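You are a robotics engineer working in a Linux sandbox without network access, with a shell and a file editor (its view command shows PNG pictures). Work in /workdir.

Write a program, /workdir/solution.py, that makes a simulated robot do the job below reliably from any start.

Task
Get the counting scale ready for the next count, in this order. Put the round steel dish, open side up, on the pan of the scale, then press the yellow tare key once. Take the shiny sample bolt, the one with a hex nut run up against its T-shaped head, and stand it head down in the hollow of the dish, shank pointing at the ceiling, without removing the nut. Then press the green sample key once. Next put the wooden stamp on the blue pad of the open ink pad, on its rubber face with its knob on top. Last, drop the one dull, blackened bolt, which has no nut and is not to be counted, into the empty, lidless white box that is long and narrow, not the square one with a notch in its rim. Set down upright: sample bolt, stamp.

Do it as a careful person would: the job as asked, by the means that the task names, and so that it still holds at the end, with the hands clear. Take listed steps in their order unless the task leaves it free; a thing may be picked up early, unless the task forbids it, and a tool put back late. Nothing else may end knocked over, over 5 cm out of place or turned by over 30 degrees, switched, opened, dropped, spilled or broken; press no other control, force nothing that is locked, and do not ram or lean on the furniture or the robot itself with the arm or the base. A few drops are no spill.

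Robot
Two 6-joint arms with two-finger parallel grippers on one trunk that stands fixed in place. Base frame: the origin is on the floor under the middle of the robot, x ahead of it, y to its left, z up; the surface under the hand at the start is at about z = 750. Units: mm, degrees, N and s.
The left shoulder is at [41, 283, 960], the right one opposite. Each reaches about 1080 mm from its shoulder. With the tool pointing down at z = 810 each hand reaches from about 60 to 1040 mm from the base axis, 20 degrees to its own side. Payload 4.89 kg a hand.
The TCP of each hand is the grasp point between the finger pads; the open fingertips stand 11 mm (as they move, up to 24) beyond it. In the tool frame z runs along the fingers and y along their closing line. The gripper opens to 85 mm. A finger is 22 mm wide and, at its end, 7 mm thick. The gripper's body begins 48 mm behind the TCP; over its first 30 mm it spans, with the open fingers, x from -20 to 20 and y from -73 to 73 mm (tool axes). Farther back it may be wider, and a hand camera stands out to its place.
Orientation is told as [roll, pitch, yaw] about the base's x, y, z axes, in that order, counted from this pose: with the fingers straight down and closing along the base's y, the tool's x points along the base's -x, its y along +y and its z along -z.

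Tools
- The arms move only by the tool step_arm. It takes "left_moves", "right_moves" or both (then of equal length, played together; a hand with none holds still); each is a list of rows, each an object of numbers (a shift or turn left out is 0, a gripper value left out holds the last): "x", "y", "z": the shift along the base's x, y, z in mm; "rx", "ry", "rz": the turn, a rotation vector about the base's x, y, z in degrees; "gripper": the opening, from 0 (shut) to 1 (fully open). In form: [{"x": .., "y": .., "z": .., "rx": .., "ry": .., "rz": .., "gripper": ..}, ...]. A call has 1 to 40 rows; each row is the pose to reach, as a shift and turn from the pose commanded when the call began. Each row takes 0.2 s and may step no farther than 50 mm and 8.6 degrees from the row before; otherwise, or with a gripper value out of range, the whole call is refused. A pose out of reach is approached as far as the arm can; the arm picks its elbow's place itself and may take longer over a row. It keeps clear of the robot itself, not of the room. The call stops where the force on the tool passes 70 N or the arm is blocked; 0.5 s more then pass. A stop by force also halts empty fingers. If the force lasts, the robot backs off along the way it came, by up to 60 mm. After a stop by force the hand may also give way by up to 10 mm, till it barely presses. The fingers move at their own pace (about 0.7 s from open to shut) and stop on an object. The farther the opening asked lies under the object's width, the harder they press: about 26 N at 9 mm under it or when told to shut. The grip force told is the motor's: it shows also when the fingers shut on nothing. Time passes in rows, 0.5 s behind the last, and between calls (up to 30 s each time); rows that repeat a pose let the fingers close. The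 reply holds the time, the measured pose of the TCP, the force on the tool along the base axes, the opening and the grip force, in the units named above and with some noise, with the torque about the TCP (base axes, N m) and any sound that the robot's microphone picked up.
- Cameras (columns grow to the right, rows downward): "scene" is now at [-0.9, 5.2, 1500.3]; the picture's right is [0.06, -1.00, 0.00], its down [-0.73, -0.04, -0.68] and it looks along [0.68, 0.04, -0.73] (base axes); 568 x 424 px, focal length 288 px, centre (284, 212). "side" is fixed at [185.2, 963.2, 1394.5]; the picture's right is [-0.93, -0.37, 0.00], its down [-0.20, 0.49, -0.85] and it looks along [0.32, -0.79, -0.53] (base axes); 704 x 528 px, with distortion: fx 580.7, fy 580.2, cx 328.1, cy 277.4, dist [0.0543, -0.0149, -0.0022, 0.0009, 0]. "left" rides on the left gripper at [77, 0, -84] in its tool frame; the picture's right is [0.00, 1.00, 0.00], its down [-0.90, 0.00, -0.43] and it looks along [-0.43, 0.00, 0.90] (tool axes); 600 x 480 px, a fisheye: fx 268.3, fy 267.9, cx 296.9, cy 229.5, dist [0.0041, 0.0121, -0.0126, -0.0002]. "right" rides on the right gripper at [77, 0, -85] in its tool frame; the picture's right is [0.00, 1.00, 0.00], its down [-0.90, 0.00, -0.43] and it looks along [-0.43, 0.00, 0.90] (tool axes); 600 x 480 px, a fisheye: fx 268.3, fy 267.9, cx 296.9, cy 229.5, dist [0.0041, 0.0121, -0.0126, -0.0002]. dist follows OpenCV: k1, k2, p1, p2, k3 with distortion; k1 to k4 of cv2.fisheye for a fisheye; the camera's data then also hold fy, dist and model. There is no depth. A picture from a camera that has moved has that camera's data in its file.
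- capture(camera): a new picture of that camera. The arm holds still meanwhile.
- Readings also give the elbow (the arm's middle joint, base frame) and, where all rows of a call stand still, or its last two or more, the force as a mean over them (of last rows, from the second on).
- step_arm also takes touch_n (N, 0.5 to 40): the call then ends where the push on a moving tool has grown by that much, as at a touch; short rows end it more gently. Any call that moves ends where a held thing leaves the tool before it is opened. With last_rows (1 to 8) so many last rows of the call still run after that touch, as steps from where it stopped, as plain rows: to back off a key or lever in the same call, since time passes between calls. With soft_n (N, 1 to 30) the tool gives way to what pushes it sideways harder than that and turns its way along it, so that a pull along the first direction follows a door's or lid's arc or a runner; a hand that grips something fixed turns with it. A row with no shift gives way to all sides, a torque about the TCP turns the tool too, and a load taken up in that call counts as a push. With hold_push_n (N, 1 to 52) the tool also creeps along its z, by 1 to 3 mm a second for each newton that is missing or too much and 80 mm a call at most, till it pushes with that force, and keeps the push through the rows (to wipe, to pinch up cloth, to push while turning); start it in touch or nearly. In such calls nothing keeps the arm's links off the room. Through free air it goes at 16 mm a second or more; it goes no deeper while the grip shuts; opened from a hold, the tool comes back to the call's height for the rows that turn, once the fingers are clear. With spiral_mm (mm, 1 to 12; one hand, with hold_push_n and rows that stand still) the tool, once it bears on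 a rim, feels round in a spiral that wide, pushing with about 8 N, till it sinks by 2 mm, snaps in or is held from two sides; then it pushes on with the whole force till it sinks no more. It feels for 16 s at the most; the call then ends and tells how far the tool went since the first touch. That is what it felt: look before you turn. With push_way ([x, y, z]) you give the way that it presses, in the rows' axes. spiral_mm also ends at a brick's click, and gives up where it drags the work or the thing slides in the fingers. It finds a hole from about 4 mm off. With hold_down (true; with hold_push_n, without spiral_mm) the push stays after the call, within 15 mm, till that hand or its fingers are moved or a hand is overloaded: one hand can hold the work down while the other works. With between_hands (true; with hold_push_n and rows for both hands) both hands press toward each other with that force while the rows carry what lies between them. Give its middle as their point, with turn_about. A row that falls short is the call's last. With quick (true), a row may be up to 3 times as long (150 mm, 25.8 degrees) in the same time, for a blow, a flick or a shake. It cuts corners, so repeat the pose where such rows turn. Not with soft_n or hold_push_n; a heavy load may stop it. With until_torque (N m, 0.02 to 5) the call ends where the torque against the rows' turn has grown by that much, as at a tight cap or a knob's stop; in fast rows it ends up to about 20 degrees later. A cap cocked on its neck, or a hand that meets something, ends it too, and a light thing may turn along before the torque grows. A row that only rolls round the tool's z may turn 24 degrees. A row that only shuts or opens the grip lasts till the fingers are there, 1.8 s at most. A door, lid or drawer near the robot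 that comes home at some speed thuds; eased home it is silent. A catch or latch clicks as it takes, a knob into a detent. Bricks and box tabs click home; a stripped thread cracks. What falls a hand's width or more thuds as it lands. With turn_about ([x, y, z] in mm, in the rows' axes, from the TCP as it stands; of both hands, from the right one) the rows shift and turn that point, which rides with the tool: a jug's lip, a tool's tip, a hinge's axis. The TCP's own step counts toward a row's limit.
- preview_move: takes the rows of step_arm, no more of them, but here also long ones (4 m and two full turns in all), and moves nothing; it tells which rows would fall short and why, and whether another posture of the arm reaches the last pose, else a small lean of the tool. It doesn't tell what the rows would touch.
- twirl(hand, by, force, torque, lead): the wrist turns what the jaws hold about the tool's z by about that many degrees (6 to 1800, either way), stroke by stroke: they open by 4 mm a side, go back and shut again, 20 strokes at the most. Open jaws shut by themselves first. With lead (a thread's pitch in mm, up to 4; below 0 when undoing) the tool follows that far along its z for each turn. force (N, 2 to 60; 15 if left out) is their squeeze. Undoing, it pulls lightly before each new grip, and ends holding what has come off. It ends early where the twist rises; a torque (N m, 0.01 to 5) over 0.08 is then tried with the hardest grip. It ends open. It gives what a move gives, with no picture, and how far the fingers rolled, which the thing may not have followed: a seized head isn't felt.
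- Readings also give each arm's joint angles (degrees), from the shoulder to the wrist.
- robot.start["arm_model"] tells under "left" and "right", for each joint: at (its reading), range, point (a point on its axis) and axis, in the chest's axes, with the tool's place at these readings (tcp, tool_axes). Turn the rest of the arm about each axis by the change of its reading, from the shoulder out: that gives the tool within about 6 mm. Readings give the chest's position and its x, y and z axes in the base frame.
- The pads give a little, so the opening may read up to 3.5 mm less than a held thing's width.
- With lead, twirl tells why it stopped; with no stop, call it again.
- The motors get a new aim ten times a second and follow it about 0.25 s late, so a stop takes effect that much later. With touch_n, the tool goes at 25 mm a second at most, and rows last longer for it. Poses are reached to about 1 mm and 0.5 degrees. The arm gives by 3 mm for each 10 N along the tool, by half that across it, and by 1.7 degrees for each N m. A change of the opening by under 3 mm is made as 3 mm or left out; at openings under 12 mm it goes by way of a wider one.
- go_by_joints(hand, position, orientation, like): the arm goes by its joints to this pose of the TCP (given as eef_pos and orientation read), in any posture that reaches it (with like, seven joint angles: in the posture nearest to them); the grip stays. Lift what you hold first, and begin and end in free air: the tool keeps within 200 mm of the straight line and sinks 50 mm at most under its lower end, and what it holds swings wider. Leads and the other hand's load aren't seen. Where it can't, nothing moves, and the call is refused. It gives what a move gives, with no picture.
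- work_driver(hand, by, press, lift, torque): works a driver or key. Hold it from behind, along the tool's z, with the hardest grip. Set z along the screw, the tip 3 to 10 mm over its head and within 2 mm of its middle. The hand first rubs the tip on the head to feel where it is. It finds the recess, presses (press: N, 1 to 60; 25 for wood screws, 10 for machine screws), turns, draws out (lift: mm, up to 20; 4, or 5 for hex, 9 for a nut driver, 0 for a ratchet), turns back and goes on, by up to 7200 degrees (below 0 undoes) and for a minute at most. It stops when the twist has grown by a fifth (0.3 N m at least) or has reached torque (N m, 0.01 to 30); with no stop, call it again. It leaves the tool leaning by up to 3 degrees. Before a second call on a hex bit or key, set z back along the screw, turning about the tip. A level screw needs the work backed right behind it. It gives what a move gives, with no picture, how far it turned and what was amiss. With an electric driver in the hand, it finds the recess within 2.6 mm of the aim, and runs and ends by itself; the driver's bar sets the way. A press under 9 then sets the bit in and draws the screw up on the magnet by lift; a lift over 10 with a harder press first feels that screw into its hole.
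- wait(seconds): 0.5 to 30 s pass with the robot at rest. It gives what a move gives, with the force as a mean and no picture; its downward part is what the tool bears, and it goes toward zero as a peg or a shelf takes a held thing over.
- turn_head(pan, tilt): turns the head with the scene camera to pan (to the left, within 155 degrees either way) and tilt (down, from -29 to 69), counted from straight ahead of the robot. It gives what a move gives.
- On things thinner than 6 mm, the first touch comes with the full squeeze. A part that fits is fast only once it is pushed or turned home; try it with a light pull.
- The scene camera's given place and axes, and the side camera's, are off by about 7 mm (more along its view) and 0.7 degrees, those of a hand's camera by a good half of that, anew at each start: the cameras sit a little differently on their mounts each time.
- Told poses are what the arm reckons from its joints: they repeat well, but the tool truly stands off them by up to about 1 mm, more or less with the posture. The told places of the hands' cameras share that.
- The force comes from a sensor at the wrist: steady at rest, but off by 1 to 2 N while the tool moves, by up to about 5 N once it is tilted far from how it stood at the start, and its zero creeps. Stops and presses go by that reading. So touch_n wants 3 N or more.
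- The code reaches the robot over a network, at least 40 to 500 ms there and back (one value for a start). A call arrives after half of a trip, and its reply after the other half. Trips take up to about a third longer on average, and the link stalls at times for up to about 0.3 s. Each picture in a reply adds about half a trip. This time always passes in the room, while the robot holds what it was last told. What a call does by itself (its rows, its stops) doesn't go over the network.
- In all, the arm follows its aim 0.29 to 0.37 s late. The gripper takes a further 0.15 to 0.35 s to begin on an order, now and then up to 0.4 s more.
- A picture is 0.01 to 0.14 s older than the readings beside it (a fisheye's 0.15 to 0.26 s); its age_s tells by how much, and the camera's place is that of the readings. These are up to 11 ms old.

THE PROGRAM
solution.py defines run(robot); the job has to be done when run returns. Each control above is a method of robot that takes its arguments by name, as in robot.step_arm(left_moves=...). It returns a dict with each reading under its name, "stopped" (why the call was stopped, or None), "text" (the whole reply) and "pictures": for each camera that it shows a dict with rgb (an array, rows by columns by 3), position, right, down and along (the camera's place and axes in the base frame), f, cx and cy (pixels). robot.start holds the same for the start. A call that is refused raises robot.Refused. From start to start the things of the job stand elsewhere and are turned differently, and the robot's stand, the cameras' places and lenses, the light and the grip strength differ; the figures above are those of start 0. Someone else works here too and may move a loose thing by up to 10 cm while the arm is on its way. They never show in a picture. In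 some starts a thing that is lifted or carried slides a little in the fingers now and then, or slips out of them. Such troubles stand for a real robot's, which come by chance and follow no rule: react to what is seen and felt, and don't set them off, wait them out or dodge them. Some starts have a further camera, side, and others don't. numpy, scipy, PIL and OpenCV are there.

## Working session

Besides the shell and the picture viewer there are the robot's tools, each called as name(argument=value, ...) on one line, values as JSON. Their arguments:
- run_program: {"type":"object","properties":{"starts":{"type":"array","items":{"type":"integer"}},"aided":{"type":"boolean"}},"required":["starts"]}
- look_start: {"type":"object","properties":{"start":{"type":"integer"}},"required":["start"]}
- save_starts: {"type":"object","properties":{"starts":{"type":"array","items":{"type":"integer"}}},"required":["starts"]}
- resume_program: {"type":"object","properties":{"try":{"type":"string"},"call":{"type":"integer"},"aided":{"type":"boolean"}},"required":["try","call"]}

Start 0 reads:
clock: 0.0
left_eef_pos: [577.9, 214.2, 1154.0]
left_orientation: [0.0, 0.0, 0.0]
left_wrist_force: [0.0, 0.0, 0.0]
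left_ft_torque: [0.0, 0.0, 0.0]
left_width: 85.3
left_finger_force: 0.1
left_joint angles: [7.7, 6.6, 0.0, 81.4, 88.0, 90.0, 7.7]
left_elbow: [108.1, 405.8, 1381.6]
right_eef_pos: [615.3, -181.0, 1107.7]
right_orientation: [0.0, 0.0, 0.0]
right_wrist_force: [0.0, 0.0, 0.0]
right_ft_torque: [0.0, 0.0, 0.0]
right_width: 85.3
right_finger_force: 0.0
right_joint angles: [10.5, 13.4, 0.0, 80.0, 93.4, 90.0, 10.5]
right_elbow: [156.0, -395.0, 1373.0]
chest position: [0.0, -0.1, 960.0]
chest axes: [[1.0, -0.0002, 0.0], [0.0002, 1.0, 0.0], [0.0, 0.0, 1.0]]
head pan, tilt: [3.5, 47.0]
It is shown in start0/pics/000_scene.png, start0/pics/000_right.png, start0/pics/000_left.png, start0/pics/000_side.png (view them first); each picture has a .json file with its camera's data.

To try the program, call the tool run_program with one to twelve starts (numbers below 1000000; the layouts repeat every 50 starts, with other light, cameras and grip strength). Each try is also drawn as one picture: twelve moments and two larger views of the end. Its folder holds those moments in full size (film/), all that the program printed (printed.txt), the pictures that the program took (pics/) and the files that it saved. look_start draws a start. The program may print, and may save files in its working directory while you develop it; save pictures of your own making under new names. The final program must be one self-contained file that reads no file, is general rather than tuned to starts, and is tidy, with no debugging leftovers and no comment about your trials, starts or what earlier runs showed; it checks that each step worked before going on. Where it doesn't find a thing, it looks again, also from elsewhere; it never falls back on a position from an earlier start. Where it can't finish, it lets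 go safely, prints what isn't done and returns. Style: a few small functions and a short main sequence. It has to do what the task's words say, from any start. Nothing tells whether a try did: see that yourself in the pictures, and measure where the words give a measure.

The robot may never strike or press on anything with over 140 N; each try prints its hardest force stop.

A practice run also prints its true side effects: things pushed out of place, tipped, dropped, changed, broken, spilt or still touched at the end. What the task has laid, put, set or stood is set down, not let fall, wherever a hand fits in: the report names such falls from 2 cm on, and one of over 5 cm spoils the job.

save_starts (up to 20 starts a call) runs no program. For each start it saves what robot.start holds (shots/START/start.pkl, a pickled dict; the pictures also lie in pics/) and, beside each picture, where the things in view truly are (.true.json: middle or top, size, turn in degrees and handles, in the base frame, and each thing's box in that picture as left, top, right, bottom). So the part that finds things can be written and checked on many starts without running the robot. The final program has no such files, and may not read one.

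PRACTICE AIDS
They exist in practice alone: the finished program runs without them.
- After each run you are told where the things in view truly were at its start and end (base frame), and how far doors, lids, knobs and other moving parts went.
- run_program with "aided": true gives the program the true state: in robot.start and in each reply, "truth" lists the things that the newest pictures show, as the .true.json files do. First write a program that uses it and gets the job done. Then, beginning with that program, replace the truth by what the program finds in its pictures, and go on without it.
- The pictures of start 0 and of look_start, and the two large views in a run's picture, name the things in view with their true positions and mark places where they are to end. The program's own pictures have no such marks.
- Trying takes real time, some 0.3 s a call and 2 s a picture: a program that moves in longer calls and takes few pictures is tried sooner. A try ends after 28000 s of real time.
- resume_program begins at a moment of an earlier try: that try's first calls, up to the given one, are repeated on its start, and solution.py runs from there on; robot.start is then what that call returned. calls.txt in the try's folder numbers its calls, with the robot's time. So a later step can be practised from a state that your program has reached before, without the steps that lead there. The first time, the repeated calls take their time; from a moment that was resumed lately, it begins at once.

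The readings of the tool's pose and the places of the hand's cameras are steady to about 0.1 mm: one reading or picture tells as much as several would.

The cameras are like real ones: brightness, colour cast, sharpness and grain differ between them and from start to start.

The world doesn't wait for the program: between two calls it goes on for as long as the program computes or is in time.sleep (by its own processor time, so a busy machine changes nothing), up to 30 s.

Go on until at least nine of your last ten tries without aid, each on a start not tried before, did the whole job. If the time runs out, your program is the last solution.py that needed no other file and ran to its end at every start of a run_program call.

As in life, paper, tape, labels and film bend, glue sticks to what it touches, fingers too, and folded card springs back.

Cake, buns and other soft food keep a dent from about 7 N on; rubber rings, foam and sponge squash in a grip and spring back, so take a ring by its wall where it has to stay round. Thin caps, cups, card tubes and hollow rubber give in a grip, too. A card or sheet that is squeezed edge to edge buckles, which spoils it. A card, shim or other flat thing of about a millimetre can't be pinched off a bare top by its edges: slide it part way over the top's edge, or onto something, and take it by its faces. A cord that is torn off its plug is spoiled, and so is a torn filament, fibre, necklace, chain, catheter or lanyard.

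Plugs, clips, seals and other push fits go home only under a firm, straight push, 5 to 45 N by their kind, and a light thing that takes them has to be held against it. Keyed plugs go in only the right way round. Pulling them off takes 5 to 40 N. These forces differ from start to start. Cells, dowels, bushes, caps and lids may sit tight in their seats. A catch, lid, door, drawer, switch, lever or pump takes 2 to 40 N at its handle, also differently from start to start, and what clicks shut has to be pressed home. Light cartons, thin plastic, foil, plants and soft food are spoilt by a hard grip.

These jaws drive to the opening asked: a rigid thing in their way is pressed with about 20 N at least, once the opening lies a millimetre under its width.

```bash
cd /workdir; ls -laR . | head -50; cat start0/pics/*.json; nproc; free -g; python3 -c "import cv2, scipy, numpy, sys; print(cv2.__version__, scipy.__version__, numpy.__version__, sys.version)"; pip list 2>/dev/null
```

```text
.:
total 16
drwxr-xr-x  4 agent agent 4096 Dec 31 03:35 .
drwxr-xr-x 22 root  root  4096 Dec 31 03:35 ..
drwxr-xr-x  2 agent agent 4096 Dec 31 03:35 pics
drwxr-xr-x  3 agent agent 4096 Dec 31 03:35 start0

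./pics:
total 8
drwxr-xr-x 2 agent agent 4096 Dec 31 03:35 .
drwxr-xr-x 4 agent agent 4096 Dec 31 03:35 ..

./start0:
total 12
drwxr-xr-x 3 agent agent 4096 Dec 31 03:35 .
drwxr-xr-x 4 agent agent 4096 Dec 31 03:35 ..
drwxr-xr-x 2 agent agent 4096 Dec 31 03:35 pics

./start0/pics:
total 1848
drwxr-xr-x 2 agent agent   4096 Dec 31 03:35 .
drwxr-xr-x 3 agent agent   4096 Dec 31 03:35 ..
-rw-r--r-- 1 agent agent    269 Jan  1  1970 000_left.json
-rw-r--r-- 1 agent agent 429026 Jan  1  1970 000_left.png
-rw-r--r-- 1 agent agent    270 Jan  1  1970 000_right.json
-rw-r--r-- 1 agent agent 457990 Jan  1  1970 000_right.png
-rw-r--r-- 1 agent agent    191 Jan  1  1970 000_scene.json
-rw-r--r-- 1 agent agent 410055 Jan  1  1970 000_scene.png
-rw-r--r-- 1 agent agent    275 Jan  1  1970 000_side.json
-rw-r--r-- 1 agent agent 563419 Jan  1  1970 000_side.png
{"position": [502.0, 213.6, 1238.2], "right": [-0.0009, 1.0, 0.001], "down": [0.9021, 0.0003, 0.4316], "along": [0.4316, 0.0013, -0.9021], "f": 268.3, "cx": 296.9, "cy": 229.5, "fy": 267.9, "dist": [0.0041, 0.0121, -0.0126, -0.0002], "model": "fisheye", "age_s": 0.214}{"position": [539.8, -181.2, 1193.2], "right": [-0.0013, 1.0, 0.0016], "down": [0.9026, 0.0004, 0.4305], "along": [0.4305, 0.002, -0.9026], "f": 268.3, "cx": 296.9, "cy": 229.5, "fy": 267.9, "dist": [0.0041, 0.0121, -0.0126, -0.0002], "model": "fisheye", "age_s": 0.236}{"position": [-0.9, 5.2, 1500.3], "right": [0.0602, -0.9982, 0.0], "down": [-0.7298, -0.044, -0.6823], "along": [0.681, 0.0411, -0.7311], "f": 288.2, "cx": 284.0, "cy": 212.0, "age_s": 0.041}{"position": [185.2, 963.2, 1394.5], "right": [-0.928, -0.3727, 0.0], "down": [-0.1967, 0.4898, -0.8494], "along": [0.3165, -0.7882, -0.5278], "f": 580.7, "cx": 328.1, "cy": 277.4, "fy": 580.2, "dist": [0.0543,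 -0.0149, -0.0022, 0.0009, 0], "model": "radial", "age_s": 0.078}2
               total        used        free      shared  buff/cache   available
Mem:               3           0           3           0           0           3
Swap:              0           0           0
4.12.0 1.16.1 2.3.5 3.13.15 (main, Aug  5 2026, 12:25:43) [GCC 15.3.0]
```

View /workdir/start0/pics/000_scene.png

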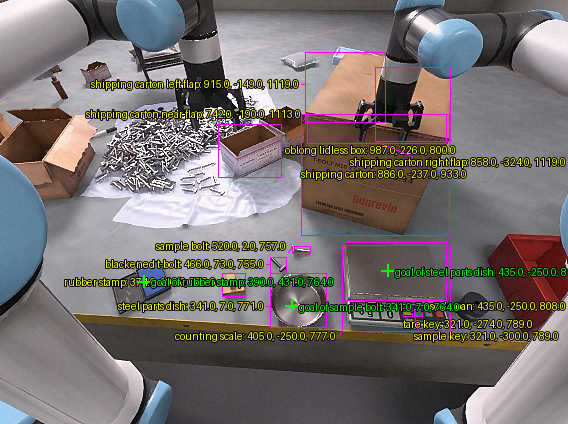

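View /workdir/start0/pics/000_right.png

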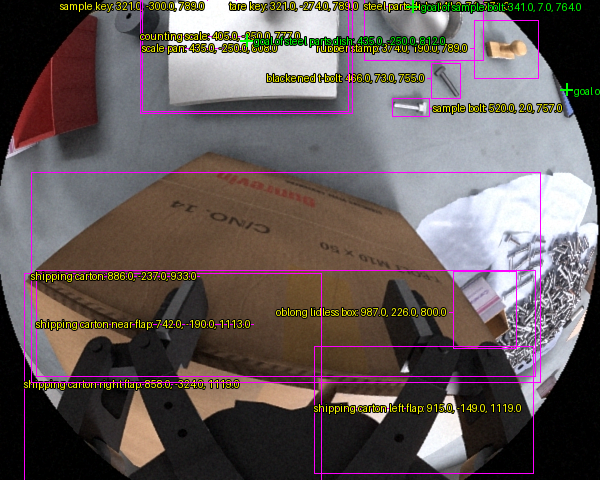

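View /workdir/start0/pics/000_left.png

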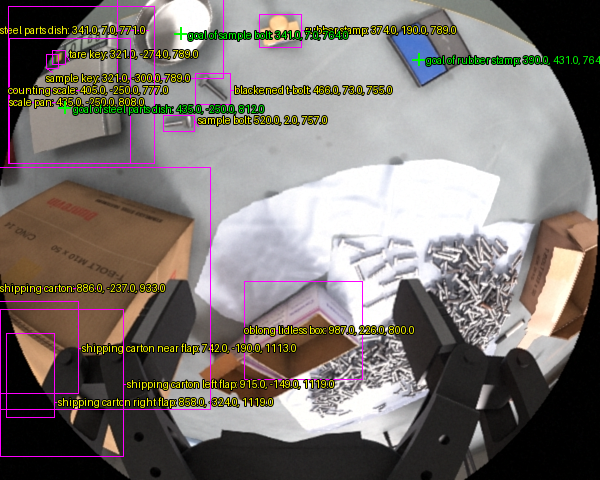

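View /workdir/start0/pics/000_side.png

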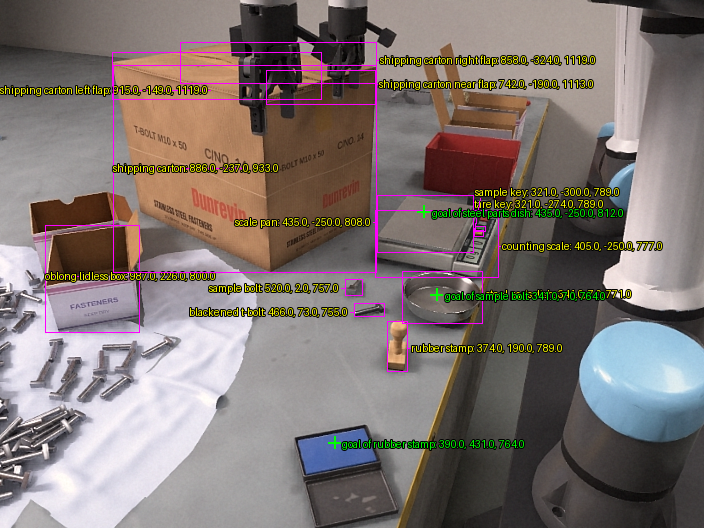

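save_starts(starts=[0,1,2,3,4,5,6,7,8,9,10,11,12,13,14,15,16,17,18,19])

```text
shots/0: start.pkl, pics/000_scene.true.json, pics/000_right.true.json, pics/000_left.true.json, pics/000_side.true.json
shots/1: start.pkl, pics/000_scene.true.json, pics/000_right.true.json, pics/000_left.true.json, pics/000_side.true.json
shots/2: start.pkl, pics/000_scene.true.json, pics/000_right.true.json, pics/000_left.true.json, pics/000_side.true.json
shots/3: start.pkl, pics/000_scene.true.json, pics/000_right.true.json, pics/000_left.true.json, pics/000_side.true.json
shots/4: start.pkl, pics/000_scene.true.json, pics/000_right.true.json, pics/000_left.true.json, pics/000_side.true.json
shots/5: start.pkl, pics/000_scene.true.json, pics/000_right.true.json, pics/000_left.true.json, pics/000_side.true.json
shots/6: start.pkl, pics/000_scene.true.json, pics/000_right.true.json, pics/000_left.true.json, pics/000_side.true.json
shots/7: start.pkl, pics/000_scene.true.json, pics/000_right.true.json, pics/000_left.true.json, pics/000_side.true.json
shots/8: start.pkl, pics/000_scene.true.json, pics/000_right.true.json, pics/000_left.true.json, pics/000_side.true.json
shots/9: start.pkl, pics/000_scene.true.json, pics/000_right.true.json, pics/000_left.true.json, pics/000_side.true.json
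shots/10: start.pkl, pics/000_scene.true.json, pics/000_right.true.json, pics/000_left.true.json, pics/000_side.true.json
shots/11: start.pkl, pics/000_scene.true.json, pics/000_right.true.json, pics/000_left.true.json, pics/000_side.true.json
shots/12: start.pkl, pics/000_scene.true.json, pics/000_right.true.json, pics/000_left.true.json, pics/000_side.true.json
shots/13: start.pkl, pics/000_scene.true.json, pics/000_right.true.json, pics/000_left.true.json, pics/000_side.true.json
shots/14: start.pkl, pics/000_scene.true.json, pics/000_right.true.json, pics/000_left.true.json, pics/000_side.true.json
shots/15: start.pkl, pics/000_scene.true.json, pics/000_right.true.json, pics/000_left.true.json, pics/000_side.true.json
shots/16: start.pkl, pics/000_scene.true.json, pics/000_right.true.json, pics/000_left.true.json, pics/000_side.true.json
shots/17: start.pkl, pics/000_scene.true.json, pics/000_right.true.json, pics/000_left.true.json, pics/000_side.true.json
shots/18: start.pkl, pics/000_scene.true.json, pics/000_right.true.json, pics/000_left.true.json, pics/000_side.true.json
shots/19: start.pkl, pics/000_scene.true.json, pics/000_right.true.json, pics/000_left.true.json, pics/000_side.true.json
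```

```bash
cd /workdir; ls -R shots/0; cat shots/0/pics/000_scene.true.json; python3 -c "
import pickle
d=pickle.load(open('shots/0/start.pkl','rb'))
for k,v in d.items():
    if k=='pictures':
        for c,p in v.items(): print(c,{a:(b.shape if hasattr(b,'shape') else b) for a,b in p.items()})
    else: print(k,':',v)
"
```

```text
shots/0:
pics
start.pkl

shots/0/pics:
000_left.json
000_left.png
000_left.true.json
000_right.json
000_right.png
000_right.true.json
000_scene.json
000_scene.png
000_scene.true.json
000_side.json
000_side.png
000_side.true.json
{"time_s": 0.0, "things": [{"name": "steel parts dish", "centre": [341.0, 7.0, 771.0], "size": [150.0, 146.0, 42.0], "yaw": -87.0, "tilt": 0, "foot_top_z": [750.0, 792.0], "box": [270, 273, 326, 327]}, {"name": "scale pan", "top": [435.0, -250.0, 812.0], "size": [236.0, 160.0], "yaw": -90.0}, {"name": "tare key", "centre": [321.0, -274.0, 789.0], "handles": [[321.0, -274.0, 792.0]], "moves": "slides", "axis": [0.0, 0.0, -1.0], "now": -0.0, "shut_open": [0.0, 2.0], "box": [403, 308, 412, 316]}, {"name": "sample bolt", "centre": [520.0, 2.0, 757.0], "size": [10.0, 22.0, 57.0], "yaw": 90.0, "tilt": 95, "foot_top_z": [750.0, 765.0], "box": [292, 246, 310, 253]}, {"name": "dish", "top": [341.0, 7.0, 764.0], "size": [94.0, 94.0], "yaw": -87.0}, {"name": "sample key", "centre": [321.0, -300.0, 789.0], "handles": [[321.0, -300.0, 792.0]], "moves": "slides", "axis": [0.0, 0.0, -1.0], "now": -0.0, "shut_open": [0.0, 2.0], "box": [414, 309, 422, 316]}, {"name": "rubber stamp", "centre": [374.0, 190.0, 789.0], "size": [62.0, 30.0, 78.0], "yaw": 103.0, "tilt": 0, "foot_top_z": [750.0, 828.0], "box": [222, 273, 245, 296]}, {"name": "ink pad", "top": [390.0, 431.0, 764.0], "size": [96.0, 58.0], "yaw": 36.0}, {"name": "blackened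 t-bolt", "centre": [466.0, 73.0, 755.0], "size": [57.0, 22.0, 10.0], "yaw": 46.0, "tilt": 0, "foot_top_z": [750.0, 760.0], "box": [270, 257, 286, 273]}, {"name": "oblong lidless box", "centre": [987.0, 226.0, 800.0], "size": [142.0, 208.0, 100.0], "yaw": -139.0, "tilt": 0, "foot_top_z": [750.0, 850.0], "box": [218, 124, 281, 177]}, {"name": "shipping carton near flap", "centre": [742.0, -190.0, 1113.0], "handles": [[820.0, -215.0, 1113.0]], "moves": "turns", "axis": [-0.31, -0.95, 0.0], "pivot": [658.0, -163.0, 1110.0], "now": -0.0, "shut_open": [0.0, 150.0], "box": [307, 114, 446, 143]}, {"name": "shipping carton right flap", "centre": [858.0, -324.0, 1119.0], "handles": [[883.0, -246.0, 1119.0]], "moves": "turns", "axis": [0.95, -0.31, 0.0], "pivot": [831.0, -408.0, 1116.0], "now": -0.0, "shut_open": [0.0, 150.0], "box": [375, 67, 450, 141]}, {"name": "shipping carton left flap", "centre": [915.0, -149.0, 1119.0], "handles": [[890.0, -227.0, 1119.0]], "moves": "turns", "axis": [-0.95, 0.31, 0.0], "pivot": [941.0, -65.0, 1116.0], "now": -0.0, "shut_open": [0.0, 150.0], "box": [305, 52, 385, 122]}, {"name": "shipping carton", "centre": [886.0, -237.0, 933.0], "size": [360.0, 480.0, 366.0], "yaw": -108.0, "tilt": 0, "foot_top_z": [750.0, 1116.0], "box": [301, 114, 449, 235]}, {"name": "scale pan", "centre": [435.0, -250.0, 808.0], "size": [242.0, 165.0, 7.0], "yaw": -90.0, "tilt": 0, "foot_top_z": [805.0, 812.0], "box": [345, 242, 446, 300]}, {"name": "counting scale", "centre": [405.0, -250.0, 777.0], "size": [250.0, 230.0, 54.0], "yaw": -90.0, "tilt": 0, "foot_top_z": [750.0, 804.0], "box": [342, 245, 450, 331]}]}stopped : None
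text : clock: 0.0
left_eef_pos: [577.9, 214.2, 1154.0]
left_orientation: [0.0, 0.0, 0.0]
left_wrist_force: [0.0, 0.0, 0.0]
left_ft_torque: [0.0, 0.0, 0.0]
left_width: 85.3
left_finger_force: 0.1
left_joint angles: [7.7, 6.6, 0.0, 81.4, 88.0, 90.0, 7.7]
left_elbow: [108.1, 405.8, 1381.6]
right_eef_pos: [615.3, -181.0, 1107.7]
right_orientation: [0.0, 0.0, 0.0]
right_wrist_force: [0.0, 0.0, 0.0]
right_ft_torque: [0.0, 0.0, 0.0]
right_width: 85.3
right_finger_force: 0.0
right_joint angles: [10.5, 13.4, 0.0, 80.0, 93.4, 90.0, 10.5]
right_elbow: [156.0, -395.0, 1373.0]
chest position: [0.0, -0.1, 960.0]
chest axes: [[1.0, -0.0002, 0.0], [0.0002, 1.0, 0.0], [0.0, 0.0, 1.0]]
head pan, tilt: [3.5, 47.0]
clock : 0.0
left_eef_pos : [577.9, 214.2, 1154.0]
left_orientation : [0.0, 0.0, 0.0]
left_wrist_force : [0.0, 0.0, 0.0]
left_ft_torque : [0.0, 0.0, 0.0]
left_width : 85.3
left_finger_force : 0.1
left_joint angles : [7.7, 6.6, 0.0, 81.4, 88.0, 90.0, 7.7]
left_elbow : [108.1, 405.8, 1381.6]
right_eef_pos : [615.3, -181.0, 1107.7]
right_orientation : [0.0, 0.0, 0.0]
right_wrist_force : [0.0, 0.0, 0.0]
right_ft_torque : [0.0, 0.0, 0.0]
right_width : 85.3
right_finger_force : 0.0
right_joint angles : [10.5, 13.4, 0.0, 80.0, 93.4, 90.0, 10.5]
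right_elbow : [156.0, -395.0, 1373.0]
chest position : [0.0, -0.1, 960.0]
chest axes : [[1.0, -0.0002, 0.0], [0.0002, 1.0, 0.0], [0.0, 0.0, 1.0]]
head pan, tilt : [3.5, 47.0]
scene {'position': (3,), 'right': (3,), 'down': (3,), 'along': (3,), 'f': 288.2, 'cx': 284.0, 'cy': 212.0, 'age_s': 0.041, 'rgb': (424, 568, 3)}
right {'position': (3,), 'right': (3,), 'down': (3,), 'along': (3,), 'f': 268.3, 'cx': 296.9, 'cy': 229.5, 'fy': 267.9, 'dist': (4,), 'model': 'fisheye', 'age_s': 0.236, 'rgb': (480, 600, 3)}
left {'position': (3,), 'right': (3,), 'down': (3,), 'along': (3,), 'f': 268.3, 'cx': 296.9, 'cy': 229.5, 'fy': 267.9, 'dist': (4,), 'model': 'fisheye', 'age_s': 0.214, 'rgb': (480, 600, 3)}
side {'position': (3,), 'right': (3,), 'down': (3,), 'along': (3,), 'f': 580.7, 'cx': 328.1, 'cy': 277.4, 'fy': 580.2, 'dist': (5,), 'model': 'radial', 'age_s': 0.078, 'rgb': (528, 704, 3)}
arm_model : {'left': {'at': [7.74, 6.6, 0.0, 81.37, 88.02, 89.99, 7.73], 'range': [[-170.0, 170.0], [-95.0, 112.0], [0.0, 0.0], [2.0, 164.0], [-66.0, 273.0], [-170.0, 170.0], [-175.0, 175.0]], 'point': [[60.0, 420.0, 0.0], [41.4, 283.3, 0.0], [41.4, 283.3, 0.0], [107.5, 406.5, 422.2], [495.7, 353.7, 436.0], [478.6, 227.9, 436.0], [577.7, 214.4, 336.1]], 'axis': [[0.0, 0.0, -1.0], [0.1347, 0.9909, 0.0], [0.0, 0.0, 0.0], [0.1347, 0.9909, 0.0], [-0.1347, -0.9909, 0.0], [0.9909, -0.1347, 0.0007], [-0.0007, 0.0003, 1.0]], 'slides': [False, False, False, False, False, False, False], 'tcp': [577.8, 214.4, 194.1], 'tool_axes': [[-1.0, 0.0001, -0.0007], [0.0001, 1.0, -0.0003], [0.0007, -0.0003, -1.0]]}, 'right': {'at': [10.48, 13.42, 0.0, 80.03, 93.43, 89.98, 10.47], 'range': [[-170.0, 170.0], [-95.0, 112.0], [0.0, 0.0], [2.0, 164.0], [-66.0, 273.0], [-170.0, 170.0], [-175.0, 175.0]], 'point': [[60.0, -420.0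, 0.0], [34.9, -284.3, 0.0], [34.9, -284.3, 0.0], [155.7, -395.2, 413.4], [540.5, -324.0, 389.8], [517.3, -199.1, 389.8], [615.6, -180.9, 289.8]], 'axis': [[0.0, 0.0, 1.0], [-0.1819, 0.9833, 0.0], [0.0, 0.0, 0.0], [-0.1819, 0.9833, 0.0], [0.1819, -0.9833, 0.0], [-0.9833, -0.1819, 0.0004], [-0.0005, 0.0002, -1.0]], 'slides': [False, False, False, False, False, False, False], 'tcp': [615.6, -180.9, 147.7], 'tool_axes': [[-1.0, -0.0002, 0.0005], [-0.0002, 1.0, 0.0002], [-0.0005, 0.0002, -1.0]]}}
```

save_starts(starts=[20,21,22,23,24,25,26,27,28,29,30,31,32,33,34,35,36,37,38,39])

```text
shots/20: start.pkl, pics/000_scene.true.json, pics/000_right.true.json, pics/000_left.true.json, pics/000_side.true.json
shots/21: start.pkl, pics/000_scene.true.json, pics/000_right.true.json, pics/000_left.true.json, pics/000_side.true.json
shots/22: start.pkl, pics/000_scene.true.json, pics/000_right.true.json, pics/000_left.true.json, pics/000_side.true.json
shots/23: start.pkl, pics/000_scene.true.json, pics/000_right.true.json, pics/000_left.true.json, pics/000_side.true.json
shots/24: start.pkl, pics/000_scene.true.json, pics/000_right.true.json, pics/000_left.true.json, pics/000_side.true.json
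shots/25: start.pkl, pics/000_scene.true.json, pics/000_right.true.json, pics/000_left.true.json, pics/000_side.true.json
shots/26: start.pkl, pics/000_scene.true.json, pics/000_right.true.json, pics/000_left.true.json, pics/000_side.true.json
shots/27: start.pkl, pics/000_scene.true.json, pics/000_right.true.json, pics/000_left.true.json, pics/000_side.true.json
shots/28: start.pkl, pics/000_scene.true.json, pics/000_right.true.json, pics/000_left.true.json, pics/000_side.true.json
shots/29: start.pkl, pics/000_scene.true.json, pics/000_right.true.json, pics/000_left.true.json, pics/000_side.true.json
shots/30: start.pkl, pics/000_scene.true.json, pics/000_right.true.json, pics/000_left.true.json, pics/000_side.true.json
shots/31: start.pkl, pics/000_scene.true.json, pics/000_right.true.json, pics/000_left.true.json, pics/000_side.true.json
shots/32: start.pkl, pics/000_scene.true.json, pics/000_right.true.json, pics/000_left.true.json, pics/000_side.true.json
shots/33: start.pkl, pics/000_scene.true.json, pics/000_right.true.json, pics/000_left.true.json, pics/000_side.true.json
shots/34: start.pkl, pics/000_scene.true.json, pics/000_right.true.json, pics/000_left.true.json, pics/000_side.true.json
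shots/35: start.pkl, pics/000_scene.true.json, pics/000_right.true.json, pics/000_left.true.json, pics/000_side.true.json
shots/36: start.pkl, pics/000_scene.true.json, pics/000_right.true.json, pics/000_left.true.json, pics/000_side.true.json
shots/37: start.pkl, pics/000_scene.true.json, pics/000_right.true.json, pics/000_left.true.json, pics/000_side.true.json
shots/38: start.pkl, pics/000_scene.true.json, pics/000_right.true.json, pics/000_left.true.json, pics/000_side.true.json
shots/39: start.pkl, pics/000_scene.true.json, pics/000_right.true.json, pics/000_left.true.json, pics/000_side.true.json
```

```bash
cd /workdir; mkdir -p dev; cat > dev/mont.py <<'E'
import pickle,numpy as np,cv2,sys
def load(s): return pickle.load(open(f'/workdir/shots/{s}/start.pkl','rb'))
if __name__=='__main__':
    cam=sys.argv[1]; ss=list(map(int,sys.argv[3:]))
    ims=[]
    for s in ss:
        im=load(s)['pictures'][cam]['rgb'][:,:,::-1].copy()
        cv2.putText(im,str(s),(5,20),0,0.7,(0,255,255),2); ims.append(im)
    while len(ims)%3: ims.append(ims[0]*0)
    cv2.imwrite(sys.argv[2],np.vstack([np.hstack(ims[i:i+3]) for i in range(0,len(ims),3)]))
E
python3 dev/mont.py scene dev/m0.png 0 1 2 3 4 5 6 7 8; python3 dev/mont.py scene dev/m1.png 9 10 11 12 13 14 15 16 17
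```

```text
(no output)
```

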